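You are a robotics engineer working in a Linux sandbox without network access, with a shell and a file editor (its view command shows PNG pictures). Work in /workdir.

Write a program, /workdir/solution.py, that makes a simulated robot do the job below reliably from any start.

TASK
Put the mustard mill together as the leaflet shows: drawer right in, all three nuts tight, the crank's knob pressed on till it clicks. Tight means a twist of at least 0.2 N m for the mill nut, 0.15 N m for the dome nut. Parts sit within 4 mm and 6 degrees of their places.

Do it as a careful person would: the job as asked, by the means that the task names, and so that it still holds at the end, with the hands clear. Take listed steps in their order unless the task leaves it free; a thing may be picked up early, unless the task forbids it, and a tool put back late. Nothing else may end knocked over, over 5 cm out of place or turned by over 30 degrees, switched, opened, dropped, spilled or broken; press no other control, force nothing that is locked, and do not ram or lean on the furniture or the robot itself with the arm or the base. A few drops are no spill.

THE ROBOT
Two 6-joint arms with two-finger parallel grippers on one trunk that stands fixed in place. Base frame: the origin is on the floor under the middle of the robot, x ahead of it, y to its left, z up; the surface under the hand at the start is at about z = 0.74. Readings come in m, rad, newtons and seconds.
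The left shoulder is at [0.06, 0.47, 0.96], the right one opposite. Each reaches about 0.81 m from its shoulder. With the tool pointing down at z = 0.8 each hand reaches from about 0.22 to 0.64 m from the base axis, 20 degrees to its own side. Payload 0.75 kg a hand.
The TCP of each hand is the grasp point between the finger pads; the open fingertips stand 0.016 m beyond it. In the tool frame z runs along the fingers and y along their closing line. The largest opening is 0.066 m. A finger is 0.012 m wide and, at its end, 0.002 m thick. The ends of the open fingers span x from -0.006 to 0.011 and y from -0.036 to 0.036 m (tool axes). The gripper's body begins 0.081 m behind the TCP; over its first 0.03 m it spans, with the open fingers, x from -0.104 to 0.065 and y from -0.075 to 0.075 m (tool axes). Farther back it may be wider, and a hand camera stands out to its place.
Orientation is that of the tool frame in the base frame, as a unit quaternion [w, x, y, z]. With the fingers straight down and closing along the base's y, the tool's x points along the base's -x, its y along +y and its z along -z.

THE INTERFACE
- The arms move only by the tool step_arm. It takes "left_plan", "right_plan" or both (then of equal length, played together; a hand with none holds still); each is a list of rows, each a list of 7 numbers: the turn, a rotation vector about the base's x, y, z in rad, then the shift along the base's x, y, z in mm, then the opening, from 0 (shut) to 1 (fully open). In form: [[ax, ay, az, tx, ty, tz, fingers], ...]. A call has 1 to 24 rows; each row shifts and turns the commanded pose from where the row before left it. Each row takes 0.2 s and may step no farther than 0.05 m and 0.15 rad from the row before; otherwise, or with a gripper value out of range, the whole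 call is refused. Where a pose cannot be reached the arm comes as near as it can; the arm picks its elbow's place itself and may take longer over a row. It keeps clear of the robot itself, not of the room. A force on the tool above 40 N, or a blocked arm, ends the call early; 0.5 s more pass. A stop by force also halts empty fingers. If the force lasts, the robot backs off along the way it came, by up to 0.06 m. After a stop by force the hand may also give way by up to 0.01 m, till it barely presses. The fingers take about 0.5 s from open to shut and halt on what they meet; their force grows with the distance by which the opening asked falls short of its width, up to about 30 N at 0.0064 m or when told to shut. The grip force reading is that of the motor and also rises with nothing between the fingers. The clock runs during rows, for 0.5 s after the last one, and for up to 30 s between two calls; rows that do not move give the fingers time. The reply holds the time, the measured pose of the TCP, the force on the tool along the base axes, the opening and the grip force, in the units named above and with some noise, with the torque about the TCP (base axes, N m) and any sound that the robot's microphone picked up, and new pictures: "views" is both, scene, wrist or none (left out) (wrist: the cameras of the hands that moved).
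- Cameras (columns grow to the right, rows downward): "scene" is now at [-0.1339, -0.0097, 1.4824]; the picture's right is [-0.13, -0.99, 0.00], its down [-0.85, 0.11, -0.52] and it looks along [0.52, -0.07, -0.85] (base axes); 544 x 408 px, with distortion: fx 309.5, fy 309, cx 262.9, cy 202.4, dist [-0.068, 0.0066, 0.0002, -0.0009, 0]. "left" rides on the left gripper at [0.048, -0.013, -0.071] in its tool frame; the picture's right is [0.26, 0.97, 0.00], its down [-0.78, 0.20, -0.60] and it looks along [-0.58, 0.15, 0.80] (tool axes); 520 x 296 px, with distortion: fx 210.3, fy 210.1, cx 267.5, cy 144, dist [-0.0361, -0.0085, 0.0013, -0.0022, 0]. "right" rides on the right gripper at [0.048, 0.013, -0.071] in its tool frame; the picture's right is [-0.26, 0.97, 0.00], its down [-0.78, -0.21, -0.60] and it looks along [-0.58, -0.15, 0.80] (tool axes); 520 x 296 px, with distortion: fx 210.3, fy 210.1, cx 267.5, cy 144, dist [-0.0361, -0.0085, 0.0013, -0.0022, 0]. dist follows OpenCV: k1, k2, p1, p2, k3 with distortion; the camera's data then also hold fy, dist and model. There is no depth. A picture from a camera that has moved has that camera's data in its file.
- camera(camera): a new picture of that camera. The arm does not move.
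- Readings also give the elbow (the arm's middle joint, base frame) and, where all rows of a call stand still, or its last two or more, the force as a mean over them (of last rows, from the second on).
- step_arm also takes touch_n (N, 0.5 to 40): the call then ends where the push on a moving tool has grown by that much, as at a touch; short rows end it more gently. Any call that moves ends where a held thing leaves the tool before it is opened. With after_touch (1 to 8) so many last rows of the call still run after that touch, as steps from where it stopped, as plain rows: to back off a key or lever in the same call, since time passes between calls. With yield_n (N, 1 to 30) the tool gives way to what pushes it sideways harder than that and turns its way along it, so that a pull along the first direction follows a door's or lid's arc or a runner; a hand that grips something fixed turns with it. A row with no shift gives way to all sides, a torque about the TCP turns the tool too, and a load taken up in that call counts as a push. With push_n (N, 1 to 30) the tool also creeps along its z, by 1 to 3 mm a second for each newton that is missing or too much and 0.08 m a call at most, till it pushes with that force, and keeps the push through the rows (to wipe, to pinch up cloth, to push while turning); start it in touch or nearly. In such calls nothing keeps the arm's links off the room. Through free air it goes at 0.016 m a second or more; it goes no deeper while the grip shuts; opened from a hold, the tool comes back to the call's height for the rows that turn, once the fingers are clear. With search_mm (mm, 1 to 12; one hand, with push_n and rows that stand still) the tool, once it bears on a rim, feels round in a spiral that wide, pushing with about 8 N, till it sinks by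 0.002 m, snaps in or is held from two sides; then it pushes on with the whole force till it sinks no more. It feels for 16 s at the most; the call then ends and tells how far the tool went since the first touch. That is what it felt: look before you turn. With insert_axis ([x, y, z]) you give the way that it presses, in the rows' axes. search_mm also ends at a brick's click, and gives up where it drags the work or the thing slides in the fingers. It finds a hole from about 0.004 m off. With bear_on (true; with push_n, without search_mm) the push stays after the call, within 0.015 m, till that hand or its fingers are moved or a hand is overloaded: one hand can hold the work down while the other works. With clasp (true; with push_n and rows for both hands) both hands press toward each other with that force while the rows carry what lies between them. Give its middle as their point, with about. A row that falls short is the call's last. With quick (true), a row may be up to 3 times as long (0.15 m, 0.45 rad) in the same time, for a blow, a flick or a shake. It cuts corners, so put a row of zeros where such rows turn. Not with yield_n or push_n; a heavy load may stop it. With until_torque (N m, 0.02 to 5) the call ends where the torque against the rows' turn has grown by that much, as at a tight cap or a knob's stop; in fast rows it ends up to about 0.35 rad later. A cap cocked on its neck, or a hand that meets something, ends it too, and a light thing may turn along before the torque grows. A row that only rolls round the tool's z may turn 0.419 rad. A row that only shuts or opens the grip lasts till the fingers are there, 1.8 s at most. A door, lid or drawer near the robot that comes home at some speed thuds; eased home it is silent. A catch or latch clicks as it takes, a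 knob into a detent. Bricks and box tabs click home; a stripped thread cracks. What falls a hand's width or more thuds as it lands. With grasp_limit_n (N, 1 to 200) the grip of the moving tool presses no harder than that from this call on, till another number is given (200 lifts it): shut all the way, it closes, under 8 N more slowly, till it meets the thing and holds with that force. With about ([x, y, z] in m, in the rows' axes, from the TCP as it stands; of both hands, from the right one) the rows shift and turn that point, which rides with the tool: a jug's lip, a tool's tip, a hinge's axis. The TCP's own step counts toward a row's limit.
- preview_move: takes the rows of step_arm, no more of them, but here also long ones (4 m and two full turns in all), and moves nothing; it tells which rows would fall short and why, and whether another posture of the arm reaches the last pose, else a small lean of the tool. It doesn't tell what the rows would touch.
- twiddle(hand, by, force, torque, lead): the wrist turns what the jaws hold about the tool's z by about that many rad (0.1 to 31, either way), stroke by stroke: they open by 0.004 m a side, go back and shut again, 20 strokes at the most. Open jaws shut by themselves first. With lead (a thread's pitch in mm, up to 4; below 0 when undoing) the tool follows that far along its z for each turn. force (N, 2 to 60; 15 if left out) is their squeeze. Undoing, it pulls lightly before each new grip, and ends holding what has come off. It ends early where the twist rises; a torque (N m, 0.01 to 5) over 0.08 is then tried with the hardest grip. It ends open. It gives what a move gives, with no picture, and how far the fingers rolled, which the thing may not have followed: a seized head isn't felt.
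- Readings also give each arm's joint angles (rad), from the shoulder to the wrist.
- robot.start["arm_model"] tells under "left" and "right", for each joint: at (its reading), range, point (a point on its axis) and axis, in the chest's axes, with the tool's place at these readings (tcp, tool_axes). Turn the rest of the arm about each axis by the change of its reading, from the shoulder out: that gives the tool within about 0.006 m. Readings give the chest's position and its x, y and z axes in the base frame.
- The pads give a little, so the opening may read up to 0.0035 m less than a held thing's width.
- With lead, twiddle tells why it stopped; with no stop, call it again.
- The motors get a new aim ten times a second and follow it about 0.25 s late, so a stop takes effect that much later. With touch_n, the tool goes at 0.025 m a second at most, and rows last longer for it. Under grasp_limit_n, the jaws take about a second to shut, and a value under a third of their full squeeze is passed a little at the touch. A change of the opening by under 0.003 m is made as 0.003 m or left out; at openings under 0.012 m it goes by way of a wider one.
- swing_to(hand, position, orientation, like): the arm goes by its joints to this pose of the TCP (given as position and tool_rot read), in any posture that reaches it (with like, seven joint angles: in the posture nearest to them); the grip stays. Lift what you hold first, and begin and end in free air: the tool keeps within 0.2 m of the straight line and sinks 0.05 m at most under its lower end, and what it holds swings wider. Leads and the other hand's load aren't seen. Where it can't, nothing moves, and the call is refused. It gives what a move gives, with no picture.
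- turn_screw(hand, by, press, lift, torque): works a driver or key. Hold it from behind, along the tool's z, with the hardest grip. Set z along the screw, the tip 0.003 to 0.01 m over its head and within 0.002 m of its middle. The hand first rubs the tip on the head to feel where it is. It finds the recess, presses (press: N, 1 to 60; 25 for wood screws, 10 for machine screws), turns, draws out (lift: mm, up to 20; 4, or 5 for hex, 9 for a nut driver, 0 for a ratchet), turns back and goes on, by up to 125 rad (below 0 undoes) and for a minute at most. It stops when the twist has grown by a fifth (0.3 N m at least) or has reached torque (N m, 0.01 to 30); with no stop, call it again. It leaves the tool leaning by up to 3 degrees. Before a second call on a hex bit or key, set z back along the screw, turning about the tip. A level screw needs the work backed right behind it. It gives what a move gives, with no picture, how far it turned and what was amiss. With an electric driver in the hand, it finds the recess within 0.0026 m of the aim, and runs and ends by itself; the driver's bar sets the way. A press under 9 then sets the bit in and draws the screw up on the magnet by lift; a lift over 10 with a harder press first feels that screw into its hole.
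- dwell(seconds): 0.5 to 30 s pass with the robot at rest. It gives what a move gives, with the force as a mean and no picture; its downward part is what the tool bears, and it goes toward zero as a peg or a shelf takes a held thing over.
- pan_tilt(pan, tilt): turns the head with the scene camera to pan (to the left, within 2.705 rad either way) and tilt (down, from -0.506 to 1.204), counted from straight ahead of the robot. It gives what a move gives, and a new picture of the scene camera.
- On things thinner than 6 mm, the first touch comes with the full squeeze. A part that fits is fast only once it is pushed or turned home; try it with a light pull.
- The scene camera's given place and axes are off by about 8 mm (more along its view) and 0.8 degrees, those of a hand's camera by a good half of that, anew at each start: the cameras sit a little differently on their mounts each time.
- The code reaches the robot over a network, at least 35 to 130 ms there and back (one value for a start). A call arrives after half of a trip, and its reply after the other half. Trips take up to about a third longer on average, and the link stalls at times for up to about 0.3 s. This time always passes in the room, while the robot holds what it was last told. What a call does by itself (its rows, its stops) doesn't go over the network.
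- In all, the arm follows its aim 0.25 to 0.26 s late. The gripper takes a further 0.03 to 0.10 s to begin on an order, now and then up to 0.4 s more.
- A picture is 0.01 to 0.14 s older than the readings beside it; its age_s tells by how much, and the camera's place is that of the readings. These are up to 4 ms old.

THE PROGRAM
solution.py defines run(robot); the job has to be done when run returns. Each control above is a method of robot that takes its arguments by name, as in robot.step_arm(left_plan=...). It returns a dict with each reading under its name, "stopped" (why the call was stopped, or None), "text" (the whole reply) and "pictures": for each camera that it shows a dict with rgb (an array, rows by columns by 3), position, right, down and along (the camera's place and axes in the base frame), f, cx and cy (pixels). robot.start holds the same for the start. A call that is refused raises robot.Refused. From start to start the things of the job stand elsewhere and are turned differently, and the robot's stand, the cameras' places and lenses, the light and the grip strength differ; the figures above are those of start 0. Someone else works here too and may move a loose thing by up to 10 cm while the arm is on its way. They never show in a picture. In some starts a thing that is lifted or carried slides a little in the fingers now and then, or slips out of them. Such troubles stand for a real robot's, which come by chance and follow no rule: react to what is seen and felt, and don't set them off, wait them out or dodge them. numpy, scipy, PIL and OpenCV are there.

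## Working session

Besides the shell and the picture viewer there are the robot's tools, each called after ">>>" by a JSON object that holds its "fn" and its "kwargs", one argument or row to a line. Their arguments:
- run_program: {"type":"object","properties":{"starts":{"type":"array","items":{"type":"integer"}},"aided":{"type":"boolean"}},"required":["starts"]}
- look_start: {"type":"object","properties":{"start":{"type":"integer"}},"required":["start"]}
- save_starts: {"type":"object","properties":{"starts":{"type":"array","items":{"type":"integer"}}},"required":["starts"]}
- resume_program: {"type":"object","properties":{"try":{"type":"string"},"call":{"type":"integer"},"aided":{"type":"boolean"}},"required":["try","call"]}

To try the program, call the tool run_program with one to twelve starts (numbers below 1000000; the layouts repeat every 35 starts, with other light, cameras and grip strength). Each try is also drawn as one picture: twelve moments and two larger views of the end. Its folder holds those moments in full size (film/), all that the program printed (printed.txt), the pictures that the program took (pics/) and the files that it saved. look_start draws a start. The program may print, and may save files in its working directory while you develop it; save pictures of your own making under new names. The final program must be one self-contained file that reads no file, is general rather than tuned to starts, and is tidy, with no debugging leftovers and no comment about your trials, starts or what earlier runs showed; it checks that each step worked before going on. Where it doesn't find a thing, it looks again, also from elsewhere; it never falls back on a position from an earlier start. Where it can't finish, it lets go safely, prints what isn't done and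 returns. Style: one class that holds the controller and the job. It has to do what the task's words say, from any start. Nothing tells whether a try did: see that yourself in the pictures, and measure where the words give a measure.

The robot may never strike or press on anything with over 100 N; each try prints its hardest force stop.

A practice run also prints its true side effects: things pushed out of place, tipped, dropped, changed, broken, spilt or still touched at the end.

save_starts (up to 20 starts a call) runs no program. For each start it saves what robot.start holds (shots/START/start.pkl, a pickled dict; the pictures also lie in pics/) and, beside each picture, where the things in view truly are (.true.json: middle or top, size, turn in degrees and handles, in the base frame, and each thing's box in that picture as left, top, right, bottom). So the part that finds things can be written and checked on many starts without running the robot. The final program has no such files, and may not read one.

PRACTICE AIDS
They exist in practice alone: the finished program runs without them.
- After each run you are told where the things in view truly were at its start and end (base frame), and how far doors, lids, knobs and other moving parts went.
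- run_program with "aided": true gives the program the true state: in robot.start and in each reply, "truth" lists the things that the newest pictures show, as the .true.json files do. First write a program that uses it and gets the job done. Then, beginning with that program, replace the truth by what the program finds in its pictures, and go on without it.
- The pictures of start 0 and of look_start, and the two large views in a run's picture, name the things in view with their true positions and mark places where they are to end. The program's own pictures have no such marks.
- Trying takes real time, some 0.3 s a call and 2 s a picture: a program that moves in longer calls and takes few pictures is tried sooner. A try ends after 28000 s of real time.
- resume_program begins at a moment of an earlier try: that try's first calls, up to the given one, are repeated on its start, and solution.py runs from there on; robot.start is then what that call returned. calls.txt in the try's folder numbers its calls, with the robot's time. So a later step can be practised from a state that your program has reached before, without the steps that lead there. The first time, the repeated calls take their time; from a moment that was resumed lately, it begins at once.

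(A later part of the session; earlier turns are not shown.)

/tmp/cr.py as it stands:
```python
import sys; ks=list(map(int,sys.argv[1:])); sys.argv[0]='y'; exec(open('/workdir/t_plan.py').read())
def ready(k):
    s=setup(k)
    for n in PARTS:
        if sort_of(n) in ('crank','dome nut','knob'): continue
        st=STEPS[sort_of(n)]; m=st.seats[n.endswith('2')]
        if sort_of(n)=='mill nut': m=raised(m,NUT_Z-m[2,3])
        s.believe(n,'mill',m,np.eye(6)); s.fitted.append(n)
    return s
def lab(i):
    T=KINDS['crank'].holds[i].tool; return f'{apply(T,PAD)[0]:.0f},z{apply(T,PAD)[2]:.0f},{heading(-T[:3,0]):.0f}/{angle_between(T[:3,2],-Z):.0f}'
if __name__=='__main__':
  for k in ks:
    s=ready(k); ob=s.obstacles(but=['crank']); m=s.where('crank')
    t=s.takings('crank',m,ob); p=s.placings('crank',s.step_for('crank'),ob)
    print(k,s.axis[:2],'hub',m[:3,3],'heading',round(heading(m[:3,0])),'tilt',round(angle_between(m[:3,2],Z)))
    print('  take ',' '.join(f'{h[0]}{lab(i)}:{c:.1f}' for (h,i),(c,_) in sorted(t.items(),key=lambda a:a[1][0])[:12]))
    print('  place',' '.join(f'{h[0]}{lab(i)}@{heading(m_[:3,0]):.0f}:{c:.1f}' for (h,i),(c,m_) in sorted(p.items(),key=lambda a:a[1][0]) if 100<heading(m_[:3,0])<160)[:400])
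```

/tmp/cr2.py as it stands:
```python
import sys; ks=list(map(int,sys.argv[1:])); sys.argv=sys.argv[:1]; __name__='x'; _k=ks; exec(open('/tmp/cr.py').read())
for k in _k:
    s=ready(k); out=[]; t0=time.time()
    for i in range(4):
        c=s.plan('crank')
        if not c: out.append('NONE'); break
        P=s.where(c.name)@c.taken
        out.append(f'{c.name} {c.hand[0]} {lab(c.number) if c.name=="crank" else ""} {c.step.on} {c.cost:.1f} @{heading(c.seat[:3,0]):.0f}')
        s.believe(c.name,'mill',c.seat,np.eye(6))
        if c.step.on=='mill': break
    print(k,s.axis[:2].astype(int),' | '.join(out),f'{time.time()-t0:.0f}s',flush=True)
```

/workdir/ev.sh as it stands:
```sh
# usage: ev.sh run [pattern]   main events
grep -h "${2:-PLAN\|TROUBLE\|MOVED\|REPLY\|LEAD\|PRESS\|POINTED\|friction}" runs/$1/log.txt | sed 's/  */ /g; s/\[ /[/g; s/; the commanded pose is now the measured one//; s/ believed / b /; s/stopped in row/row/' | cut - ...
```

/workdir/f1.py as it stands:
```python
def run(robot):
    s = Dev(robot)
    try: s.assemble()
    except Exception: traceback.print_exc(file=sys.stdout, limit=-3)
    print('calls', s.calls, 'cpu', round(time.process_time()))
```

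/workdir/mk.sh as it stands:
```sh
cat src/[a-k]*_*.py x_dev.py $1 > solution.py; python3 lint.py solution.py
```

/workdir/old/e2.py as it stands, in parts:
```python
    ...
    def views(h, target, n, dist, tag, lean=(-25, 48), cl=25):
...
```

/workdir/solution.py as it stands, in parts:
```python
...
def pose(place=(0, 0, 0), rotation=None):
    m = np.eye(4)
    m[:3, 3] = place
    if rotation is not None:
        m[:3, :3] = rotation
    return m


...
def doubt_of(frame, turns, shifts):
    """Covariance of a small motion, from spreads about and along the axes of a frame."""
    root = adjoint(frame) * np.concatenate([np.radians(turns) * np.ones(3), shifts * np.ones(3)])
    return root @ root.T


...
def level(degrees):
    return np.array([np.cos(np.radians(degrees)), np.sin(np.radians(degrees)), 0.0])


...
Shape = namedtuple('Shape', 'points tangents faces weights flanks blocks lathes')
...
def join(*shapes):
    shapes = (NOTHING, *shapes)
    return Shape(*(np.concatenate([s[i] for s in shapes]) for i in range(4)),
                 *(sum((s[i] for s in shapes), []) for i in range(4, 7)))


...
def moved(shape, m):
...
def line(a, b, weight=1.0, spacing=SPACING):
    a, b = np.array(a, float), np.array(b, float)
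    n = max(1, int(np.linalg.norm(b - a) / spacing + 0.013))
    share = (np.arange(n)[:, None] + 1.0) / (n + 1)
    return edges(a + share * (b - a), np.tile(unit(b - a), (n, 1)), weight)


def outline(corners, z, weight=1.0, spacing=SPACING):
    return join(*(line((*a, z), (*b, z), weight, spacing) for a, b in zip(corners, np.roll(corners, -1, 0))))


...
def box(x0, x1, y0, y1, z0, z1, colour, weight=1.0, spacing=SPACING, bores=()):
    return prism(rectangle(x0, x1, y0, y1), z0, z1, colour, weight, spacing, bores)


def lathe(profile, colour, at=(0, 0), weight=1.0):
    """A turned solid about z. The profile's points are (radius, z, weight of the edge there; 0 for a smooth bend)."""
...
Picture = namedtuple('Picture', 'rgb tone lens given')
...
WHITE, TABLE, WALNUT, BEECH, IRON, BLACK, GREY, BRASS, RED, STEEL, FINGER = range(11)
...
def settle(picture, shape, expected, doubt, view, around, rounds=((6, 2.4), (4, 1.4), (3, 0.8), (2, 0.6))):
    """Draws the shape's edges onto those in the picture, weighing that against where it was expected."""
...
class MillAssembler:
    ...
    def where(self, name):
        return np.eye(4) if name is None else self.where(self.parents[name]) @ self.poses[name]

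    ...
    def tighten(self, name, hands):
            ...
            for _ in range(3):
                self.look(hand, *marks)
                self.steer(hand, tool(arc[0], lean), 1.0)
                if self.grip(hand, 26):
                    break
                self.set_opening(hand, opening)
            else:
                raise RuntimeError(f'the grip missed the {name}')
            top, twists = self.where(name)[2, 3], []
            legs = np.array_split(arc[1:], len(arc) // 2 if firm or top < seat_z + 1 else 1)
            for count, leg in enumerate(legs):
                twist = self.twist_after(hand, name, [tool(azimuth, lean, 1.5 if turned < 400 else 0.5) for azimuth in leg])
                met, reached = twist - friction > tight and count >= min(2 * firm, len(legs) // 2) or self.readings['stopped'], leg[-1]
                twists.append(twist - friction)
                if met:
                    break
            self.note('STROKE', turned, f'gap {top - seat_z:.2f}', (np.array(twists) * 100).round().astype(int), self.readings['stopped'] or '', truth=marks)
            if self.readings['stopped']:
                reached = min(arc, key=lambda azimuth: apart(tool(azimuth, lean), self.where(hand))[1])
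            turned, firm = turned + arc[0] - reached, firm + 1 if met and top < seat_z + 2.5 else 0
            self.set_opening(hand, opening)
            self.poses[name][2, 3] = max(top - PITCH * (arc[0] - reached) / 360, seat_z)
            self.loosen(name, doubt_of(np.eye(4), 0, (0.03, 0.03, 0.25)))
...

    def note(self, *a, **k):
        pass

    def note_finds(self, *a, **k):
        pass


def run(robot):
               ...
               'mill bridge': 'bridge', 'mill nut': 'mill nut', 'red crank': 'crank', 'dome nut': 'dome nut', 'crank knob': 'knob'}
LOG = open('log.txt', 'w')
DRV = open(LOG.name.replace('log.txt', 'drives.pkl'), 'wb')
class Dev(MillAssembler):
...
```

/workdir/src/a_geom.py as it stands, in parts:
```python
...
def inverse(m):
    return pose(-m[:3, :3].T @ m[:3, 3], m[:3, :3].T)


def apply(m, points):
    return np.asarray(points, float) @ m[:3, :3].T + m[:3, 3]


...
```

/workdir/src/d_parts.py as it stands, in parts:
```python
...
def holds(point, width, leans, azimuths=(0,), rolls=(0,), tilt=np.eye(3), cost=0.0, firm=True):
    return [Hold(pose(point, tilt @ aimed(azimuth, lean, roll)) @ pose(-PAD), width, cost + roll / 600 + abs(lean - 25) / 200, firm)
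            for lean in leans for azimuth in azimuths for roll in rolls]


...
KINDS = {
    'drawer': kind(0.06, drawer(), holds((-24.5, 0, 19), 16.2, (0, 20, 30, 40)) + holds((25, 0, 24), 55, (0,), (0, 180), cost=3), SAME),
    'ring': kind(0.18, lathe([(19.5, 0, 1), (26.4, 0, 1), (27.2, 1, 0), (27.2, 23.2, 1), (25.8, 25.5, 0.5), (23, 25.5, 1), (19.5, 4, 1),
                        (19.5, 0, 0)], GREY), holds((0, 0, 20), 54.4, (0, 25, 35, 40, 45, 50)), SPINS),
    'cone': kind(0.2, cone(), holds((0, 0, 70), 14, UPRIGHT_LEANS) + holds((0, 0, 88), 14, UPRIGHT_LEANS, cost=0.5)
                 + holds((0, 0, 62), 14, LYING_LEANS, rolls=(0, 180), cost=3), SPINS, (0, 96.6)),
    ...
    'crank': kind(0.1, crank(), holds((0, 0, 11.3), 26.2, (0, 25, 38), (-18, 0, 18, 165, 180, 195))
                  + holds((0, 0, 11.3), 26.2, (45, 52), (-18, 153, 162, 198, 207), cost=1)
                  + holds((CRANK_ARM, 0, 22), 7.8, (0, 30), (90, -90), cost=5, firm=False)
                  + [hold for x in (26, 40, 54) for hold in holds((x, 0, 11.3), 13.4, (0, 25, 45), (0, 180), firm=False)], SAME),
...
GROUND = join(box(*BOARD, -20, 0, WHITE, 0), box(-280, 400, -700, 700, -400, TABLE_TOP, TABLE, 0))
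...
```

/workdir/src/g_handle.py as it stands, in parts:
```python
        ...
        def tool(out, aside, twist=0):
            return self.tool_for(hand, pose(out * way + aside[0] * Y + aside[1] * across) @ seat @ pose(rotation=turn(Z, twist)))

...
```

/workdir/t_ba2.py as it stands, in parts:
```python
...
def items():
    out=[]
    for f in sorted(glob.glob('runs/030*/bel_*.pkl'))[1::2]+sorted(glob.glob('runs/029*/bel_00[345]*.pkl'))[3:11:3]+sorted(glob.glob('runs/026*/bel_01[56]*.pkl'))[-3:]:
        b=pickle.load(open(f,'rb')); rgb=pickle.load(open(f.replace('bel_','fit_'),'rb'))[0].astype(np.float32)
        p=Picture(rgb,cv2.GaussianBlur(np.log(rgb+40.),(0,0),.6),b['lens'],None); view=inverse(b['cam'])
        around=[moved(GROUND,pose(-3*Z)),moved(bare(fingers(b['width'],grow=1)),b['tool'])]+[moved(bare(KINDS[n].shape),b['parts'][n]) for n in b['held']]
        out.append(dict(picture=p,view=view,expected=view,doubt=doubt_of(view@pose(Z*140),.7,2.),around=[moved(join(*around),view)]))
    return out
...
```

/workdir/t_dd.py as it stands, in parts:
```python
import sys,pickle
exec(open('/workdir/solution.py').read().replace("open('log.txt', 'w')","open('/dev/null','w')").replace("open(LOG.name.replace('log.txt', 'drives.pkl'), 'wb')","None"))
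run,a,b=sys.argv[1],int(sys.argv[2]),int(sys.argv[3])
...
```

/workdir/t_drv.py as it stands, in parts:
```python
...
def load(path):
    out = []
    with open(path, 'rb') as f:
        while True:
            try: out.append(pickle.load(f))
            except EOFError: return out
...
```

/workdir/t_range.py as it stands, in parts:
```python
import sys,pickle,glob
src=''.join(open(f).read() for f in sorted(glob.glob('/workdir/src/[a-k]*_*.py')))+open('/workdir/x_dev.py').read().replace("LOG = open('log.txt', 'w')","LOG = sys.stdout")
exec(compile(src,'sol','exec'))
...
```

```bash
cd /workdir && cat > /tmp/cr3.py <<'EOF'
import sys; sys.argv=sys.argv[:1]; __name__='x'; exec(open('/tmp/cr.py').read())
s=ready(0); K=KINDS['crank']; cam=s.poses['left camera']
for i,h in enumerate(K.holds):
    p=apply(inverse(h.tool@cam),K.skin); d=np.linalg.norm(p,axis=1).min()
    inside=(np.abs(p[:,:2])<(24,23)).all(1)
    if d<32: print(lab(i),round(d,1),'front',p[inside,2].min(initial=99).round(1))
for n,K in KINDS.items():
    print(n,min(np.linalg.norm(apply(inverse(h.tool@cam),K.skin),axis=1).min() for h in K.holds).round(1),end='; ')
EOF
python3 /tmp/cr3.py
```

```text
0,z11,165/38 23.0 front 8.7
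0,z11,180/38 24.2 front 9.3
0,z11,153/45 27.7 front 11.6
0,z11,162/45 18.0 front 8.8
0,z11,153/52 25.7 front 6.1
0,z11,162/52 15.3 front 3.2
drawer 69.4; ring 64.9; cone 41.6; hopper 62.9; pillar 76.0; bridge 28.8; mill nut 79.3; crank 15.3; dome nut 79.7; knob 73.5; 
```

```bash
cd /workdir && python3 - <<'EOF'
def sub(f,a,b):
    s=open(f).read(); assert s.count(a)==1,(f,a,s.count(a)); open(f,'w').write(s.replace(a,b))
sub('src/d_parts.py',"""(45, 52), (-18, 153, 162, 198, 207), cost=1)
""","""(45, 52), (-18, 162, 198), cost=1) + holds((0, 0, 11.3), 26.2, (45,), (153, 207), cost=1)
""")
EOF
sh mk.sh f1.py; export OMP_NUM_THREADS=1; (python3 /tmp/cr2.py $(seq 0 17) > dry_a.txt 2>&1 &); python3 /tmp/cr2.py $(seq 18 34) > dry_b.txt 2>&1; sleep 20; cat dry_a.txt dry_b.txt | sed 's/crank //g; s/0,z11,//g' | paste - - | cut -c1-200
```

```text
0 [510 -67] l -162/45 mill 7.7 @110 1s	1 [560 -17] l 165/38 mill 9.3 @150 1s
2 [ 510 -117] l 4-0/0 board 8.8 @-90 | r -165/38 mill 5.7 @150 2s	3 [510 -67] l 78,z22,90/0 board 13.0 @90 | l -162/52 mill 7.3 @110 2s
4 [560 -17] l 153/45 mill 9.7 @150 1s	5 [560 -17] l -153/45 mill 8.2 @110 1s
6 [ 460 -117] l -162/52 mill 7.3 @110 2s	7 [510 -17] l 165/38 mill 5.7 @150 1s
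8 [560 -17] l 165/38 mill 7.1 @150 1s	9 [560 -17] l -153/45 mill 6.1 @110 0s
10 [560 -17] l 153/45 mill 7.5 @150 1s	11 [ 510 -117] l 26,z11,-0/0 board 9.8 @-90 | r -165/25 mill 5.5 @150 2s
12 [ 510 -117] l 165/0 board 8.4 @-90 | r -165/25 mill 5.5 @150 2s	13 [510 -67] l -153/45 mill 6.1 @110 0s
14 [560 -17] l -162/45 mill 8.7 @120 1s	15 [560 -17] l -162/52 mill 6.3 @120 0s
16 [ 510 -167] l 54,z11,180/0 board 9.2 @90 | r 18/0 mill 4.5 @150 3s	17 [560 -17] l 165/38 mill 8.5 @150 1s
18 [560 -17] l -162/45 mill 4.6 @120 0s	19 [560 -17] l -153/45 mill 4.0 @110 0s
20 [ 410 -167] l 4180/0 board 7.0 @150 | r -165/0 mill 3.7 @150 5s	21 [560 -17] l -153/45 mill 8.2 @110 1s
22 [560 -17] l -165/38 mill 9.9 @120 1s	23 [560 -17] l 26,z11,180/0 board 10.0 @90 | l -162/52 mill 6.8 @120 1s
24 [510 -67] l -153/45 mill 11.1 @110 1s	25 [560 -17] l -162/45 mill 7.9 @120 1s
26 [560 -67] l 54,z11,180/0 board 16.6 @90 | l -162/52 mill 11.8 @110 2s	27 [560 -17] l -162/45 mill 7.4 @120 1s
28 [560 -17] l -162/45 mill 4.2 @120 0s	29 [560 -67] l 54,z11,180/0 board 16.6 @90 | l -162/52 mill 11.8 @110 2s
30 [560 -17] l 153/45 mill 6.3 @150 0s	31 [ 510 -167] r -18/38 mill 3.7 @110 1s
32 [460 -17] l -165/25 mill 4.6 @110 1s	33 [560 -17] l 54,z11,180/0 board 12.5 @90 | l -162/52 mill 6.8 @120 1s
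34 [560 -17] l -162/52 mill 7.5 @120 1s	
```

```bash
cd /workdir && sed -i 's/(90, -90), cost=5, firm=False)/(90, -90), cost=10, firm=False)/' src/d_parts.py && sh mk.sh f1.py && cat > /tmp/crm.py <<'EOF'
import sys,pickle,glob
exec(open('/workdir/solution.py').read().replace("open('log.txt', 'w')","open('/dev/null','w')").replace("open(LOG.name.replace('log.txt', 'drives.pkl'), 'wb')","None"))
items=[]
for f in sorted(glob.glob('runs/048_*/fit_*.pkl')):
    d=pickle.load(open(f,'rb'))
    m=[x for x in d['label'].split('; ') if x.startswith('crank ')]
    if m and float(m[0].split()[1].split('/')[1])>125 and float(m[0].split()[1].split('/')[0])>0.5:
        rgb=cv2.imdecode(d['png'],1).astype(np.float32)
        pic=Picture(rgb,cv2.GaussianBlur(np.log(rgb+40.0),(0,0),0.6),d['lens'],None)
        view=inverse(d['board']@d['camera'])@d['parts']['crank']
        around=[moved(join(Shape(*d['hands']),GROUND),inverse(d['camera']))]
        items.append((pic,view,around,f))
items=items[::2]; print(len(items))
def crank2(w,z0,z1,R,r,pr,pt,zb0,zb1,L):
    end=(L,0)
    hole = outline([6.1 * level(a)[:2] for a in range(30, 360, 60)], 10, spacing=1.5)
    return join(lathe([(5.3, 0, 0), (R, 0, 1), (R, 10, 1), (5.3, 10, 0), (5.3, 0, 0)], RED), hole,
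                lathe([(0, zb0, 0), (r, zb0, 1), (r, zb1, 1), (0, zb1, 0)], RED, end),
                lathe([(pr, zb1, 0.5), (pr, pt - 1, 0), (pr-1, pt, 1), (0, pt, 0)], STEEL, end),
                box(11, L - 7, -w, w, z0, z1, RED, 0),
                *(line((13, y, z), (L - 9, y, z)) for y in (-w, w) for z in (z0, z1)))
p=np.array([6.7,0,10,13.1,10.8,3.9,26.3,0,10,78.5]); views=[v for _,v,_,_ in items]
def score(p,keep=False):
    sh=crank2(*p); out=[]
    for i,(pic,v,ar,f) in enumerate(items):
        r=settle(pic,sh,v,doubt_of(v@pose((30,0,5)),2,1.5),views[i],ar,((4,1.6),(3,0.9),(2,0.6)))
        out.append(r.match)
        if keep: views[i]=r.view
    return np.mean(out)
best=score(p,True); print(best)
for step in (1.0,0.5,0.25):
    for j in (1,0,2,7,8,4,5,6,3,9):
        for sg in (1,-1):
            while True:
                q=p.copy(); q[j]+=sg*step*(0.5 if j in (5,3) else 1); s=score(q)
                if s>best+0.001: p=q; score(p,True); best=score(p)
                else: break
    print(step,p.round(2).tolist(),best,flush=True)
EOF
OMP_NUM_THREADS=1 timeout 550 python3 /tmp/crm.py
```

```text
33
0.6926309190835813
1.0 [6.7, 0.0, 10.0, 13.1, 10.8, 3.9, 26.3, -1.0, 10.0, 79.5] 0.69827231722284
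0.5 [6.7, -0.5, 9.5, 12.85, 10.8, 3.9, 26.3, -1.0, 10.0, 79.5] 0.7080567128088663
0.25 [6.7, -0.5, 9.5, 12.85, 11.05, 3.9, 26.3, -1.0, 10.0, 79.5] 0.7115839112165468
```

```bash
cd /workdir && sh mk.sh f1.py
```

```text
(no output)
```

>>> {"fn": "run_program", "kwargs": {
  "starts": [79,71,96,38,46,47,48,50,72,76,101,86],
  "aided": true
}}

```text
start 79: the program ran to its end; ended at 2402 s after 1471 calls; force stops 0; side effects: none; picture: runs/049_start79/film.png
truly, at the start (base frame, m): mill drawer middle [0.386, 0.098, 0.766], turned 172.0 degrees; grinding ring middle [0.395, -0.167, 0.761], turned -90.0 degrees; grinding cone middle [0.537, -0.18, 0.809], turned 147.0 degrees; brass hopper middle [0.575, 0.148, 0.773], turned -90.0 degrees; black pillar middle [0.643, -0.243, 0.777], turned -96.0 degrees; black pillar middle [0.752, -0.271, 0.769], turned -88.0 degrees; mill bridge middle [0.51, 0.273, 0.76], turned -90.0 degrees; red crank middle [0.442, 0.247, 0.767], turned 67.0 degrees; mill nut middle [0.551, -0.275, 0.755], turned -87.0 degrees; mill nut middle [0.553, -0.318, 0.755], turned 4.0 degrees; dome nut middle [0.47, -0.242, 0.757], turned -42.0 degrees; crank knob middle [0.362, -0.313, 0.761], turned -43.0 degrees; mill work board middle [0.49, -0.017, 0.752], turned -90.0 degrees; mill body middle [0.532, -0.017, 0.821], turned -90.0 degrees
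truly, at the end (base frame, m): mill drawer middle [0.537, -0.017, 0.778], turned -89.0 degrees; grinding ring middle [0.561, -0.017, 0.82], turned -122.0 degrees; grinding cone middle [0.561, -0.016, 0.86], turned -165.0 degrees; brass hopper middle [0.562, -0.017, 0.84], turned -60.0 degrees; black pillar middle [0.562, -0.071, 0.844], turned -68.0 degrees; black pillar middle [0.561, 0.037, 0.844], turned 50.0 degrees; mill bridge middle [0.561, -0.017, 0.878], turned -89.0 degrees; red crank middle [0.559, -0.055, 0.914], turned -93.0 degrees; mill nut middle [0.561, -0.071, 0.89], turned -142.0 degrees; mill nut middle [0.561, 0.037, 0.89], turned -44.0 degrees; dome nut middle [0.561, -0.016, 0.921], turned 28.0 degrees; crank knob middle [0.557, -0.094, 0.928], turned -149.0 degrees
Trouble: something holds the right hand back.
Trouble: something holds the right hand back.
The mustard mill is put together.
calls 1471 cpu 229

start 71: the program ran to its end; ended at 3905 s after 1893 calls; force stops 0; side effects: none; picture: runs/049_start71/film.png
truly, at the start (base frame, m): mill drawer middle [0.414, 0.133, 0.766], turned -90.0 degrees; grinding ring middle [0.367, -0.192, 0.761], turned -166.0 degrees; grinding cone middle [0.38, -0.074, 0.809], turned 6.0 degrees; brass hopper middle [0.575, 0.148, 0.773], turned -90.0 degrees; black pillar middle [0.602, -0.163, 0.777], turned -96.0 degrees; black pillar middle [0.633, -0.122, 0.777], turned -2.0 degrees; mill bridge middle [0.51, 0.273, 0.76], turned -90.0 degrees; red crank middle [0.414, 0.218, 0.761], turned -152.0 degrees; mill nut middle [0.513, -0.134, 0.755], turned -134.0 degrees; mill nut middle [0.47, -0.291, 0.755], turned -19.0 degrees; dome nut middle [0.433, -0.176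, 0.757], turned 30.0 degrees; crank knob middle [0.356, -0.273, 0.761], turned 0.0 degrees; mill work board middle [0.49, -0.017, 0.752], turned -90.0 degrees; mill body middle [0.532, -0.017, 0.821], turned -90.0 degrees
truly, at the end (base frame, m): mill drawer middle [0.534, -0.018, 0.778], turned -90.0 degrees; grinding cone middle [0.561, -0.018, 0.86], turned 146.0 degrees; brass hopper middle [0.561, -0.018, 0.84], turned -58.0 degrees; black pillar middle [0.56, -0.072, 0.844], turned -80.0 degrees; black pillar middle [0.561, 0.037, 0.844], turned 19.0 degrees; mill bridge middle [0.561, -0.018, 0.878], turned -90.0 degrees; red crank middle [0.533, 0.002, 0.894], turned 145.0 degrees; mill nut middle [0.561, 0.036, 0.89], turned 158.0 degrees; mill nut middle [0.56, -0.072, 0.89], turned -88.0 degrees; dome nut middle [0.433, -0.176, 0.757], turned 30.0 degrees; crank knob middle [0.357, -0.273, 0.761], turned 0.0 degrees
Trouble: the crank does not go in.
Trouble: the left arm stopped in row 15 (left hand): the held thing left the tool; the commanded pose is now the measured one.
Trouble: the crank cannot be found.
Trouble: the crank cannot be found.
Trouble: the crank cannot be found.
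Trouble: the crank cannot be found.
Trouble: the crank cannot be found.
Stopped, as the trouble lasts. Not done: crank, knob, dome nut.
calls 1893 cpu 600

start 96: the program ran to its end; ended at 2434 s after 1559 calls; force stops 0; side effects: none; picture: runs/049_start96/film.png
truly, at the start (base frame, m): mill drawer middle [0.404, 0.096, 0.766], turned -163.0 degrees; grinding ring middle [0.536, -0.349, 0.761], turned -84.0 degrees; grinding cone middle [0.453, -0.393, 0.809], turned -13.0 degrees; brass hopper middle [0.599, 0.227, 0.773], turned 68.0 degrees; black pillar middle [0.638, -0.176, 0.777], turned -85.0 degrees; black pillar middle [0.599, -0.215, 0.777], turned -152.0 degrees; mill bridge middle [0.51, 0.223, 0.76], turned -90.0 degrees; red crank middle [0.43, 0.275, 0.761], turned 170.0 degrees; mill nut middle [0.489, -0.28, 0.755], turned -67.0 degrees; mill nut middle [0.535, -0.418, 0.755], turned -16.0 degrees; dome nut middle [0.433, -0.246, 0.757], turned -163.0 degrees; crank knob middle [0.35, -0.385, 0.761], turned -70.0 degrees; mill work board middle [0.49, -0.067, 0.752], turned -90.0 degrees; mill body middle [0.532, -0.067, 0.821], turned -90.0 degrees
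truly, at the end (base frame, m): mill drawer middle [0.538, -0.063, 0.778], turned -88.0 degrees; grinding ring middle [0.563, -0.062, 0.82], turned -19.0 degrees; grinding cone middle [0.562, -0.063, 0.86], turned 20.0 degrees; brass hopper middle [0.563, -0.061, 0.84], turned -18.0 degrees; black pillar middle [0.56, -0.009, 0.844], turned -62.0 degrees; black pillar middle [0.564, -0.117, 0.844], turned -135.0 degrees; mill bridge middle [0.562, -0.063, 0.878], turned -88.0 degrees; red crank middle [0.563, -0.101, 0.914], turned -88.0 degrees; mill nut middle [0.56, -0.009, 0.89], turned -179.0 degrees; mill nut middle [0.564, -0.117, 0.89], turned 48.0 degrees; dome nut middle [0.562, -0.063, 0.921], turned 5.0 degrees; crank knob middle [0.565, -0.141, 0.928], turned -142.0 degrees
Trouble: the drawer is not where it was.
Trouble: something holds the right hand back.
The mustard mill is put together.
calls 1559 cpu 236

start 38: the program ran to its end; ended at 2259 s after 1338 calls; force stops 0; side effects: none; picture: runs/049_start38/film.png
truly, at the start (base frame, m): mill drawer middle [0.347, 0.088, 0.766], turned 49.0 degrees; grinding ring middle [0.316, -0.121, 0.761], turned 43.0 degrees; grinding cone middle [0.524, -0.384, 0.809], turned 52.0 degrees; brass hopper middle [0.551, 0.232, 0.773], turned -31.0 degrees; black pillar middle [0.563, -0.299, 0.777], turned 134.0 degrees; black pillar middle [0.667, -0.338, 0.769], turned 165.0 degrees; mill bridge middle [0.46, 0.223, 0.76], turned -90.0 degrees; red crank middle [0.356, 0.229, 0.765], turned 162.0 degrees; mill nut middle [0.417, -0.277, 0.755], turned 47.0 degrees; mill nut middle [0.398, -0.394, 0.755], turned -31.0 degrees; dome nut middle [0.365, -0.252, 0.757], turned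 114.0 degrees; crank knob middle [0.295, -0.404, 0.761], turned 23.0 degrees; mill body middle [0.482, -0.067, 0.821], turned -90.0 degrees; mill work board middle [0.44, -0.067, 0.752], turned -90.0 degrees
truly, at the end (base frame, m): mill drawer middle [0.487, -0.066, 0.778], turned -90.0 degrees; grinding ring middle [0.51, -0.068, 0.82], turned -81.0 degrees; grinding cone middle [0.511, -0.067, 0.86], turned -44.0 degrees; brass hopper middle [0.511, -0.069, 0.84], turned -109.0 degrees; black pillar middle [0.511, -0.122, 0.844], turned -108.0 degrees; black pillar middle [0.511, -0.013, 0.844], turned -62.0 degrees; mill bridge middle [0.511, -0.068, 0.878], turned -90.0 degrees; red crank middle [0.509, -0.105, 0.914], turned -92.0 degrees; mill nut middle [0.511, -0.121, 0.89], turned -33.0 degrees; mill nut middle [0.511, -0.013, 0.89], turned -156.0 degrees; dome nut middle [0.511, -0.067, 0.921], turned 95.0 degrees; crank knob middle [0.508, -0.145, 0.928], turned -148.0 degrees
Trouble: the grip missed the crank.
Trouble: the crank is not where it was.
Trouble: the right arm fell short.
The mustard mill is put together.
calls 1338 cpu 208

start 46: the program ran to its end; ended at 2286 s after 1365 calls; force stops 0; side effects: none; picture: runs/049_start46/film.png
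truly, at the start (base frame, m): mill drawer middle [0.337, 0.054, 0.766], turned 175.0 degrees; grinding ring middle [0.33, -0.133, 0.761], turned -50.0 degrees; grinding cone middle [0.316, -0.386, 0.809], turned -79.0 degrees; brass hopper middle [0.548, 0.145, 0.773], turned -14.0 degrees; black pillar middle [0.718, -0.374, 0.769], turned 109.0 degrees; black pillar middle [0.572, -0.346, 0.777], turned -26.0 degrees; mill bridge middle [0.46, 0.173, 0.76], turned -90.0 degrees; red crank middle [0.338, 0.214, 0.765], turned -16.0 degrees; mill nut middle [0.46, -0.303, 0.755], turned 176.0 degrees; mill nut middle [0.49, -0.453, 0.755], turned 43.0 degrees; dome nut middle [0.368, -0.396, 0.757], turned 155.0 degrees; crank knob middle [0.304, -0.447, 0.761], turned -12.0 degrees; mill body middle [0.482, -0.117, 0.821], turned -90.0 degrees; mill work board middle [0.44, -0.117, 0.752], turned -90.0 degrees
truly, at the end (base frame, m): mill drawer middle [0.487, -0.115, 0.778], turned -90.0 degrees; grinding ring middle [0.512, -0.116, 0.82], turned -134.0 degrees; grinding cone middle [0.511, -0.116, 0.86], turned -44.0 degrees; brass hopper middle [0.513, -0.116, 0.84], turned -58.0 degrees; black pillar middle [0.51, -0.062, 0.844], turned -157.0 degrees; black pillar middle [0.511, -0.17, 0.844], turned 7.0 degrees; mill bridge middle [0.511, -0.116, 0.878], turned -90.0 degrees; red crank middle [0.51, -0.154, 0.914], turned -91.0 degrees; mill nut middle [0.511, -0.062, 0.89], turned 97.0 degrees; mill nut middle [0.511, -0.17, 0.89], turned 131.0 degrees; dome nut middle [0.511, -0.116, 0.921], turned 178.0 degrees; crank knob middle [0.509, -0.194, 0.928], turned -164.0 degrees
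Trouble: the ring is not where it was.
Trouble: the crank is not seen in the hand.
The mustard mill is put together.
calls 1365 cpu 208

start 47: the program ran to its end; ended at 2189 s after 1280 calls; force stops 1, the hardest at 47 N; side effects: none; picture: runs/049_start47/film.png
truly, at the start (base frame, m): mill drawer middle [0.353, 0.047, 0.766], turned -58.0 degrees; grinding ring middle [0.335, -0.237, 0.761], turned 12.0 degrees; grinding cone middle [0.303, -0.057, 0.809], turned -73.0 degrees; brass hopper middle [0.553, 0.114, 0.773], turned 172.0 degrees; black pillar middle [0.538, -0.284, 0.777], turned 18.0 degrees; black pillar middle [0.543, -0.322, 0.777], turned 176.0 degrees; mill bridge middle [0.46, 0.173, 0.76], turned -90.0 degrees; red crank middle [0.37, 0.209, 0.767], turned 119.0 degrees; mill nut middle [0.452, -0.39, 0.755], turned 127.0 degrees; mill nut middle [0.471, -0.455, 0.755], turned 120.0 degrees; dome nut middle [0.411, -0.314, 0.757], turned -109.0 degrees; crank knob middle [0.34, -0.444, 0.761], turned -33.0 degrees; mill body middle [0.482, -0.117, 0.821], turned -90.0 degrees; mill work board middle [0.44, -0.117, 0.752], turned -90.0 degrees
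truly, at the end (base frame, m): mill drawer middle [0.486, -0.116, 0.778], turned -90.0 degrees; grinding ring middle [0.511, -0.116, 0.82], turned 71.0 degrees; grinding cone middle [0.51, -0.116, 0.86], turned 23.0 degrees; brass hopper middle [0.512, -0.116, 0.84], turned 114.0 degrees; black pillar middle [0.511, -0.062, 0.844], turned 65.0 degrees; black pillar middle [0.51, -0.171, 0.844], turned -170.0 degrees; mill bridge middle [0.51, -0.116, 0.878], turned -90.0 degrees; red crank middle [0.509, -0.154, 0.914], turned -92.0 degrees; mill nut middle [0.51, -0.17, 0.89], turned -141.0 degrees; mill nut middle [0.51, -0.062, 0.89], turned -155.0 degrees; dome nut middle [0.51, -0.116, 0.921], turned 84.0 degrees; crank knob middle [0.507, -0.194, 0.928], turned -159.0 degrees
Trouble: the left arm fell short.
Trouble: the left arm stopped in row 2 (left hand): the force on the tool passed its limit at 47 N (the readings are from after the stop); the commanded pose is now the measured one.
The mustard mill is put together.
calls 1280 cpu 205

start 48: the program ran to its end; ended at 2025 s after 1137 calls; force stops 0; side effects: none; picture: runs/049_start48/film.png
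truly, at the start (base frame, m): mill drawer middle [0.364, 0.083, 0.766], turned -90.0 degrees; grinding ring middle [0.327, -0.148, 0.761], turned 88.0 degrees; grinding cone middle [0.487, -0.189, 0.809], turned 148.0 degrees; brass hopper middle [0.545, 0.192, 0.773], turned -102.0 degrees; black pillar middle [0.561, -0.204, 0.777], turned 44.0 degrees; black pillar middle [0.7, -0.277, 0.769], turned -80.0 degrees; mill bridge middle [0.46, 0.223, 0.76], turned -90.0 degrees; red crank middle [0.331, 0.197, 0.766], turned 16.0 degrees; mill nut middle [0.407, -0.292, 0.755], turned -168.0 degrees; mill nut middle [0.46, -0.362, 0.755], turned -90.0 degrees; dome nut middle [0.292, -0.339, 0.757], turned 115.0 degrees; crank knob middle [0.352, -0.384, 0.761], turned -6.0 degrees; mill body middle [0.482, -0.067, 0.821], turned -90.0 degrees; mill work board middle [0.44, -0.067, 0.752], turned -90.0 degrees; mustard mill leaflet middle [0.746, -0.009, 0.873], turned -88.0 degrees
truly, at the end (base frame, m): mill drawer middle [0.489, -0.06, 0.778], turned -86.0 degrees; grinding ring middle [0.512, -0.059, 0.82], turned -46.0 degrees; grinding cone middle [0.513, -0.058, 0.86], turned 29.0 degrees; brass hopper middle [0.512, -0.059, 0.84], turned -172.0 degrees; black pillar middle [0.517, -0.112, 0.844], turned 79.0 degrees; black pillar middle [0.509, -0.005, 0.844], turned 45.0 degrees; mill bridge middle [0.512, -0.059, 0.878], turned -86.0 degrees; red crank middle [0.516, -0.096, 0.914], turned -86.0 degrees; mill nut middle [0.509, -0.005, 0.89], turned -105.0 degrees; mill nut middle [0.517, -0.112, 0.89], turned -114.0 degrees; dome nut middle [0.513, -0.058, 0.921], turned 117.0 degrees; crank knob middle [0.519, -0.136, 0.928], turned -115.0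 degrees
The mustard mill is put together.
calls 1137 cpu 207

start 50: the program ran to its end; ended at 2230 s after 1409 calls; force stops 0; side effects: none; picture: runs/049_start50/film.png
truly, at the start (base frame, m): mill drawer middle [0.419, 0.152, 0.766], turned 100.0 degrees; grinding ring middle [0.414, -0.215, 0.761], turned -174.0 degrees; grinding cone middle [0.389, -0.092, 0.809], turned -107.0 degrees; brass hopper middle [0.594, 0.285, 0.773], turned 21.0 degrees; black pillar middle [0.598, -0.202, 0.777], turned 106.0 degrees; black pillar middle [0.582, -0.149, 0.777], turned -97.0 degrees; mill bridge middle [0.51, 0.273, 0.76], turned -90.0 degrees; red crank middle [0.407, 0.297, 0.768], turned 143.0 degrees; mill nut middle [0.514, -0.209, 0.755], turned -127.0 degrees; mill nut middle [0.464, -0.319, 0.755], turned 10.0 degrees; dome nut middle [0.389, -0.276, 0.757], turned 58.0 degrees; crank knob middle [0.366, -0.369, 0.761], turned -71.0 degrees; mill work board middle [0.49, -0.017, 0.752], turned -90.0 degrees; mill body middle [0.532, -0.017, 0.821], turned -90.0 degrees
truly, at the end (base frame, m): mill drawer middle [0.537, -0.017, 0.778], turned -90.0 degrees; grinding ring middle [0.562, -0.018, 0.82], turned 171.0 degrees; grinding cone middle [0.561, -0.017, 0.86], turned -104.0 degrees; brass hopper middle [0.562, -0.018, 0.84], turned -54.0 degrees; black pillar middle [0.561, -0.072, 0.844], turned 107.0 degrees; black pillar middle [0.561, 0.036, 0.844], turned -137.0 degrees; mill bridge middle [0.562, -0.018, 0.878], turned -90.0 degrees; red crank middle [0.56, -0.056, 0.914], turned -91.0 degrees; mill nut middle [0.561, 0.036, 0.89], turned 151.0 degrees; mill nut middle [0.561, -0.072, 0.89], turned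 -69.0 degrees; dome nut middle [0.561, -0.017, 0.921], turned -156.0 degrees; crank knob middle [0.559, -0.095, 0.928], turned -170.0 degrees
Trouble: the left arm stopped in row 5 (left hand): the held thing left the tool; the commanded pose is now the measured one.
Trouble: the left arm stopped in row 5 (left hand): the held thing left the tool; the commanded pose is now the measured one.
Trouble: the left arm stopped in row 14 (left hand): the held thing left the tool; the commanded pose is now the measured one.
The mustard mill is put together.
calls 1409 cpu 199

start 72: the program ran to its end; ended at 2145 s after 1314 calls; force stops 0; side effects: none; picture: runs/049_start72/film.png
truly, at the start (base frame, m): mill drawer middle [0.333, 0.064, 0.766], turned -17.0 degrees; grinding ring middle [0.32, -0.259, 0.761], turned -144.0 degrees; grinding cone middle [0.582, -0.463, 0.809], turned 24.0 degrees; brass hopper middle [0.539, 0.059, 0.773], turned 174.0 degrees; black pillar middle [0.563, -0.4, 0.777], turned -3.0 degrees; black pillar middle [0.689, -0.361, 0.769], turned 140.0 degrees; mill bridge middle [0.46, 0.173, 0.76], turned -90.0 degrees; red crank middle [0.329, 0.183, 0.766], turned 13.0 degrees; mill nut middle [0.486, -0.314, 0.755], turned 44.0 degrees; mill nut middle [0.468, -0.458, 0.755], turned 171.0 degrees; dome nut middle [0.409, -0.344, 0.757], turned -18.0 degrees; crank knob middle [0.349, -0.401, 0.761], turned 75.0 degrees; mill body middle [0.482, -0.117, 0.821], turned -90.0 degrees; mill work board middle [0.44, -0.117, 0.752], turned -90.0 degrees
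truly, at the end (base frame, m): mill drawer middle [0.486, -0.116, 0.778], turned -90.0 degrees; grinding ring middle [0.512, -0.116, 0.82], turned 81.0 degrees; grinding cone middle [0.511, -0.116, 0.86], turned -104.0 degrees; brass hopper middle [0.512, -0.116, 0.84], turned 126.0 degrees; black pillar middle [0.51, -0.17, 0.844], turned 28.0 degrees; black pillar middle [0.511, -0.063, 0.844], turned -146.0 degrees; mill bridge middle [0.512, -0.116, 0.878], turned -90.0 degrees; red crank middle [0.51, -0.154, 0.914], turned -92.0 degrees; mill nut middle [0.511, -0.062, 0.89], turned -25.0 degrees; mill nut middle [0.511, -0.17, 0.89], turned -90.0 degrees; dome nut middle [0.511, -0.116, 0.921], turned -141.0 degrees; crank knob middle [0.509, -0.194, 0.928], turned -138.0 degrees
Trouble: the right arm fell short.
The mustard mill is put together.
calls 1314 cpu 205

start 76: the program ran to its end; ended at 2084 s after 1188 calls; force stops 0; side effects: none; picture: runs/049_start76/film.png
truly, at the start (base frame, m): mill drawer middle [0.311, 0.04, 0.766], turned 8.0 degrees; grinding ring middle [0.354, -0.272, 0.761], turned -98.0 degrees; grinding cone middle [0.289, -0.094, 0.809], turned -31.0 degrees; brass hopper middle [0.482, 0.105, 0.773], turned -7.0 degrees; black pillar middle [0.579, -0.346, 0.749], turned 90.0 degrees; black pillar middle [0.483, -0.295, 0.777], turned -20.0 degrees; mill bridge middle [0.41, 0.173, 0.76], turned -90.0 degrees; red crank middle [0.325, 0.212, 0.767], turned -86.0 degrees; mill nut middle [0.436, -0.401, 0.755], turned -95.0 degrees; mill nut middle [0.433, -0.462, 0.755], turned -128.0 degrees; dome nut middle [0.36, -0.387, 0.757], turned -148.0 degrees; crank knob middle [0.289, -0.416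, 0.761], turned 35.0 degrees; mill body middle [0.432, -0.117, 0.821], turned -90.0 degrees; mill work board middle [0.39, -0.117, 0.752], turned -90.0 degrees; mustard mill leaflet middle [0.703, -0.048, 0.873], turned -80.0 degrees
truly, at the end (base frame, m): mill drawer middle [0.436, -0.115, 0.778], turned -90.0 degrees; grinding ring middle [0.461, -0.116, 0.82], turned -115.0 degrees; grinding cone middle [0.46, -0.116, 0.861], turned 136.0 degrees; brass hopper middle [0.461, -0.116, 0.84], turned -80.0 degrees; black pillar middle [0.461, -0.063, 0.844], turned 70.0 degrees; black pillar middle [0.46, -0.171, 0.844], turned 97.0 degrees; mill bridge middle [0.46, -0.117, 0.878], turned -90.0 degrees; red crank middle [0.459, -0.155, 0.914], turned -91.0 degrees; mill nut middle [0.46, -0.171, 0.89], turned -101.0 degrees; mill nut middle [0.46, -0.063, 0.89], turned 3.0 degrees; dome nut middle [0.46, -0.117, 0.921], turned 20.0 degrees; crank knob middle [0.459, -0.195, 0.928], turned -55.0 degrees; steel tray middle [0.46, 0.655, 0.751], turned -90.0 degrees
Trouble: the right arm fell short.
Trouble: the right arm fell short.
The mustard mill is put together.
calls 1188 cpu 202

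start 101: the program ran to its end; ended at 2211 s after 1232 calls; force stops 0; side effects: none; picture: runs/049_start101/film.png
truly, at the start (base frame, m): mill drawer middle [0.348, -0.005, 0.766], turned 12.0 degrees; grinding ring middle [0.405, -0.328, 0.761], turned -179.0 degrees; grinding cone middle [0.307, -0.255, 0.809], turned 11.0 degrees; brass hopper middle [0.525, -0.002, 0.773], turned -90.0 degrees; black pillar middle [0.571, -0.472, 0.777], turned -14.0 degrees; black pillar middle [0.55, -0.325, 0.777], turned 135.0 degrees; mill bridge middle [0.46, 0.123, 0.76], turned -90.0 degrees; red crank middle [0.369, 0.167, 0.766], turned 75.0 degrees; mill nut middle [0.484, -0.327, 0.755], turned -88.0 degrees; mill nut middle [0.408, -0.435, 0.755], turned -114.0 degrees; dome nut middle [0.322, -0.412, 0.757], turned -1.0 degrees; crank knob middle [0.359, -0.497, 0.761], turned -83.0 degrees; mill body middle [0.482, -0.167, 0.821], turned -90.0 degrees; mill work board middle [0.44, -0.167, 0.752], turned -90.0 degrees
truly, at the end (base frame, m): mill drawer middle [0.486, -0.168, 0.778], turned -90.0 degrees; grinding ring middle [0.511, -0.167, 0.82], turned 35.0 degrees; grinding cone middle [0.51, -0.167, 0.86], turned 77.0 degrees; brass hopper middle [0.511, -0.167, 0.84], turned -135.0 degrees; black pillar middle [0.511, -0.113, 0.844], turned 42.0 degrees; black pillar middle [0.51, -0.221, 0.844], turned 148.0 degrees; mill bridge middle [0.511, -0.168, 0.878], turned -90.0 degrees; red crank middle [0.509, -0.206, 0.914], turned -91.0 degrees; mill nut middle [0.51, -0.113, 0.89], turned -58.0 degrees; mill nut middle [0.511, -0.221, 0.89], turned -59.0 degrees; dome nut middle [0.51, -0.167, 0.921], turned 1.0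 degrees; crank knob middle [0.509, -0.245, 0.928], turned -142.0 degrees; steel tray middle [0.51, 0.605, 0.751], turned -90.0 degrees
Trouble: the crank is not where it was.
The mustard mill is put together.
calls 1232 cpu 203

start 86: the program ran to its end; ended at 2109 s after 1220 calls; force stops 0; side effects: none; picture: runs/049_start86/film.png
truly, at the start (base frame, m): mill drawer middle [0.321, 0.022, 0.766], turned 172.0 degrees; grinding ring middle [0.341, -0.227, 0.761], turned -150.0 degrees; grinding cone middle [0.448, -0.474, 0.809], turned -179.0 degrees; brass hopper middle [0.557, 0.138, 0.773], turned 18.0 degrees; black pillar middle [0.52, -0.307, 0.777], turned 71.0 degrees; black pillar middle [0.583, -0.442, 0.777], turned 22.0 degrees; mill bridge middle [0.46, 0.123, 0.76], turned -90.0 degrees; red crank middle [0.356, 0.176, 0.761], turned 40.0 degrees; mill nut middle [0.406, -0.336, 0.755], turned -90.0 degrees; mill nut middle [0.473, -0.401, 0.755], turned 71.0 degrees; dome nut middle [0.373, -0.378, 0.757], turned 13.0 degrees; crank knob middle [0.31, -0.42, 0.761], turned 52.0 degrees; mill body middle [0.482, -0.167, 0.821], turned -90.0 degrees; mill work board middle [0.44, -0.167, 0.752], turned -90.0 degrees; mustard mill leaflet middle [0.73, -0.239, 0.873], turned -85.0 degrees
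truly, at the end (base frame, m): mill drawer middle [0.486, -0.166, 0.778], turned -90.0 degrees; grinding ring middle [0.511, -0.166, 0.82], turned -76.0 degrees; grinding cone middle [0.51, -0.166, 0.86], turned 75.0 degrees; brass hopper middle [0.511, -0.165, 0.84], turned -22.0 degrees; black pillar middle [0.511, -0.113, 0.844], turned 89.0 degrees; black pillar middle [0.51, -0.221, 0.844], turned 111.0 degrees; mill bridge middle [0.51, -0.167, 0.878], turned 89.0 degrees; red crank middle [0.509, -0.205, 0.914], turned -92.0 degrees; mill nut middle [0.51, -0.113, 0.89], turned 38.0 degrees; mill nut middle [0.51, -0.221, 0.89], turned 71.0 degrees; dome nut middle [0.51, -0.166, 0.921], turned -139.0 degrees; crank knob middle [0.507, -0.244, 0.928], turned -138.0 degrees; steel tray middle [0.51, 0.605, 0.751], turned -90.0 degrees
Trouble: the ring is not where it was.
The mustard mill is put together.
calls 1220 cpu 217
```

```bash
cd /workdir; for k in 79 96 38 46 47 50 72 76 101 86; do echo == $k; grep -h "TROUBLE" runs/049_start$k/log.txt | sed 's/; the commanded pose is now the measured one//' | cut -c1-260; done; echo; sh ev.sh 049_start71 "PLAN crank\|TROUBLE\|MOVED crank\|PASSED crank\|JUMP crank" 200 | head -40
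```

```text
== 79
[401 758s] TROUBLE something holds the right hand back ['put_on:1899', 'secure:2060', 'secure:1880', 'tighten:1607', 'steer:1214']
[478 925s] TROUBLE something holds the right hand back ['put_on:1899', 'secure:2060', 'secure:1880', 'tighten:1607', 'steer:1214']
== 96
[107 279s] TROUBLE the drawer is not where it was ['put_on:1906', 'move:2056', 'move:1534', 'pick:1439']
[1251 1977s] TROUBLE something holds the right hand back ['put_on:1899', 'secure:2060', 'secure:1883', 'tighten:1607', 'steer:1214']
== 38
[817 1422s] TROUBLE the grip missed the crank ['put_on:1906', 'move:2056', 'move:1534', 'pick:1444']
[864 1515s] TROUBLE the crank is not where it was ['put_on:1906', 'move:2056', 'move:1534', 'pick:1439']
[1249 2121s] TROUBLE the right arm fell short ['point_crank:2062', 'point_crank:1688', 'lead_crank:1655', 'travel:1287', 'drive:2074', 'drive:1178', 'send:1160']
== 46
[134 322s] TROUBLE the ring is not where it was ['put_on:1906', 'move:2056', 'move:1534', 'pick:1439']
[892 1550s] TROUBLE the crank is not seen in the hand ['put_on:1906', 'move:2056', 'move:1534', 'pick:1451']
== 47
[874 1488s] TROUBLE the left arm fell short ['put_on:1906', 'move:2056', 'move:1535', 'place:1511', 'pass_gate:2067', 'pass_gate:1490', 'follow:1193']
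[888 1511s] TROUBLE the left arm stopped in row 2 (left hand): the force on the tool passed its limit at 47 N (the readings are from after the stop) ['recover:1916', 'place:1514', 'slide:2069', 'slide:1206', 'follow:1193', 'drive:2074', 'drive:1178']
== 50
[121 288s] TROUBLE the left arm stopped in row 5 (left hand): the held thing left the tool ['put_on:1906', 'move:2056', 'move:1534', 'pick:1449', 'lift:2058', 'lift:1429', 'slide:2069']
[375 708s] TROUBLE the left arm stopped in row 5 (left hand): the held thing left the tool ['put_on:1906', 'move:2056', 'move:1534', 'pick:1449', 'lift:2058', 'lift:1429', 'slide:2069']
[408 772s] TROUBLE the left arm stopped in row 14 (left hand): the held thing left the tool ['put_on:1906', 'move:2056', 'move:1535', 'place:1500', 'travel:1287', 'drive:2074', 'drive:1178']
== 72
[1240 2037s] TROUBLE the right arm fell short ['point_crank:2062', 'point_crank:1688', 'lead_crank:1655', 'travel:1287', 'drive:2074', 'drive:1178', 'send:1160']
== 76
[1093 1913s] TROUBLE the right arm fell short ['point_crank:2062', 'point_crank:1688', 'lead_crank:1655', 'travel:1287', 'drive:2074', 'drive:1178', 'send:1160']
[1113 1944s] TROUBLE the right arm fell short ['put_on:1906', 'move:2056', 'move:1534', 'pick:1435', 'travel:1287', 'drive:2074', 'drive:1178']
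== 101
[1129 2045s] TROUBLE the crank is not where it was ['point_crank:2062', 'point_crank:1688', 'lead_crank:1657', 'check_crank:1681']
== 86
[128 300s] TROUBLE the ring is not where it was ['put_on:1906', 'move:2056', 'move:1534', 'pick:1439']

[883 1466s] PLAN crank left mill [0. 0. 153.2] cost 9.7 pick az 10 lean 39 place az -45 lean 38
[898 1494s] JUMP crank 0.53
[900 1494s] JUMP crank 0.57
[905 1499s] PASSED crank 19 calls 6
[985 1644s] TROUBLE the crank does not go in ['put_on:1906', 'move:2056', 'move:1535', 'place:1511', 'pass_gate:2067', 'pass_gate:1495']
[1015 1706s] PLAN crank left mill [0. 0. 153.2] cost 10.0 pick az 29 lean 37 place az -40 lean 38
[1029 1737s] JUMP crank 0.44
[1033 1739s] JUMP crank 0.64
[1036 1744s] PASSED crank 19 calls 6
[1039 1746s] JUMP crank 0.69
[1044 1759s] TROUBLE the left arm row 15 (left hand): the held thing left the tool ['put_on:1906', 'move:2056', 'move:1535', 'place:1511', 'pass_gate:2067', 'pass_gate:1490', 'follow:1193']
[1211 2168s] TROUBLE the crank cannot be found ['put_on:1896', 'find_parts:2041', 'find_parts:1859']
[1382 2606s] TROUBLE the crank cannot be found ['put_on:1896', 'find_parts:2041', 'find_parts:1859']
[1546 3000s] TROUBLE the crank cannot be found ['put_on:1896', 'find_parts:2041', 'find_parts:1859']
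[1712 3438s] TROUBLE the crank cannot be found ['put_on:1896', 'find_parts:2041', 'find_parts:1859']
[1887 3888s] TROUBLE the crank cannot be found ['put_on:1896', 'find_parts:2041', 'find_parts:1859']
```

```bash
cd /workdir && cat > mkfinal.py <<'EOF'
import glob,re
s=''.join(open(f).read() for f in sorted(glob.glob('/workdir/src/[a-k]*_*.py')))
s=s.replace("""
    def note(self, *a, **k):
        pass

    def note_finds(self, *a, **k):
        pass
""","")
s=re.sub(r"^ *self\.note(_finds)?\(.*\n","",s,flags=re.M)
s=s.replace("top, twists = self.where(name)[2, 3], []","top = self.where(name)[2, 3]").replace("                twists.append(twist - friction)\n","")
assert 'note' not in s and 'twists' not in s
open('/workdir/solution.py','w').write(s)
EOF
python3 mkfinal.py && python3 lint.py solution.py 130; cp solution.py final_a.py; printf 'def run(robot):\n    pass\n' > solution.py
```

```text
unused local i genexpr
unused local back moved
unused local out lathe
unused local a edges_seen_from
unused local frame skin
unused local pixels pixel_motion
unused local width finger_corners
unused local side finger_corners
unused local grow finger_corners
unused local w joints_for
unused local along joint_path
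unused local point holds
unused local width holds
unused local azimuths holds
unused local rolls holds
unused local tilt holds
unused local cost holds
unused local firm holds
unused local z over_studs
unused local inward white_sheet
unused local blue_at white_sheet
unused local agreement proposals
unused local name members
unused local but members
unused local camera hands_in_view
unused local but obstacles
unused local arch route
unused local tool lambda
unused local self best_carry
unused local under step_for
unused local taken step_for
unused local tool_of longest_arc
unused local obstacles lead_crank
unused local studies best_find
unused local sway best_find
unused local furniture best_find
unused local sort best_find
unused local sole best_find
unused globals ['least_squares', 'wrap']
unused attrs ['__init__', 'assemble']
long lines [(523, 132), (672, 132), (674, 131), (682, 142), (688, 137), (711, 132), (719, 132), (724, 136), (725, 136), (735, 139), (737, 136), (740, 135), (772, 135), (795, 132), (797, 133), (819, 136), (881, 132), (926, 132), (992, 135), (1038, 135), (1082, 134), (1127, 133), (1165, 131), (1253, 176), (1256, 134), (1335, 137), (1370, 134), (1382, 135), (1490, 131), (1504, 136), (1597, 140), (1616, 135), (1633, 136), (1665, 136), (1697, 132), (1739, 141), (1744, 149), (1788, 141), (1801, 132)]
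```

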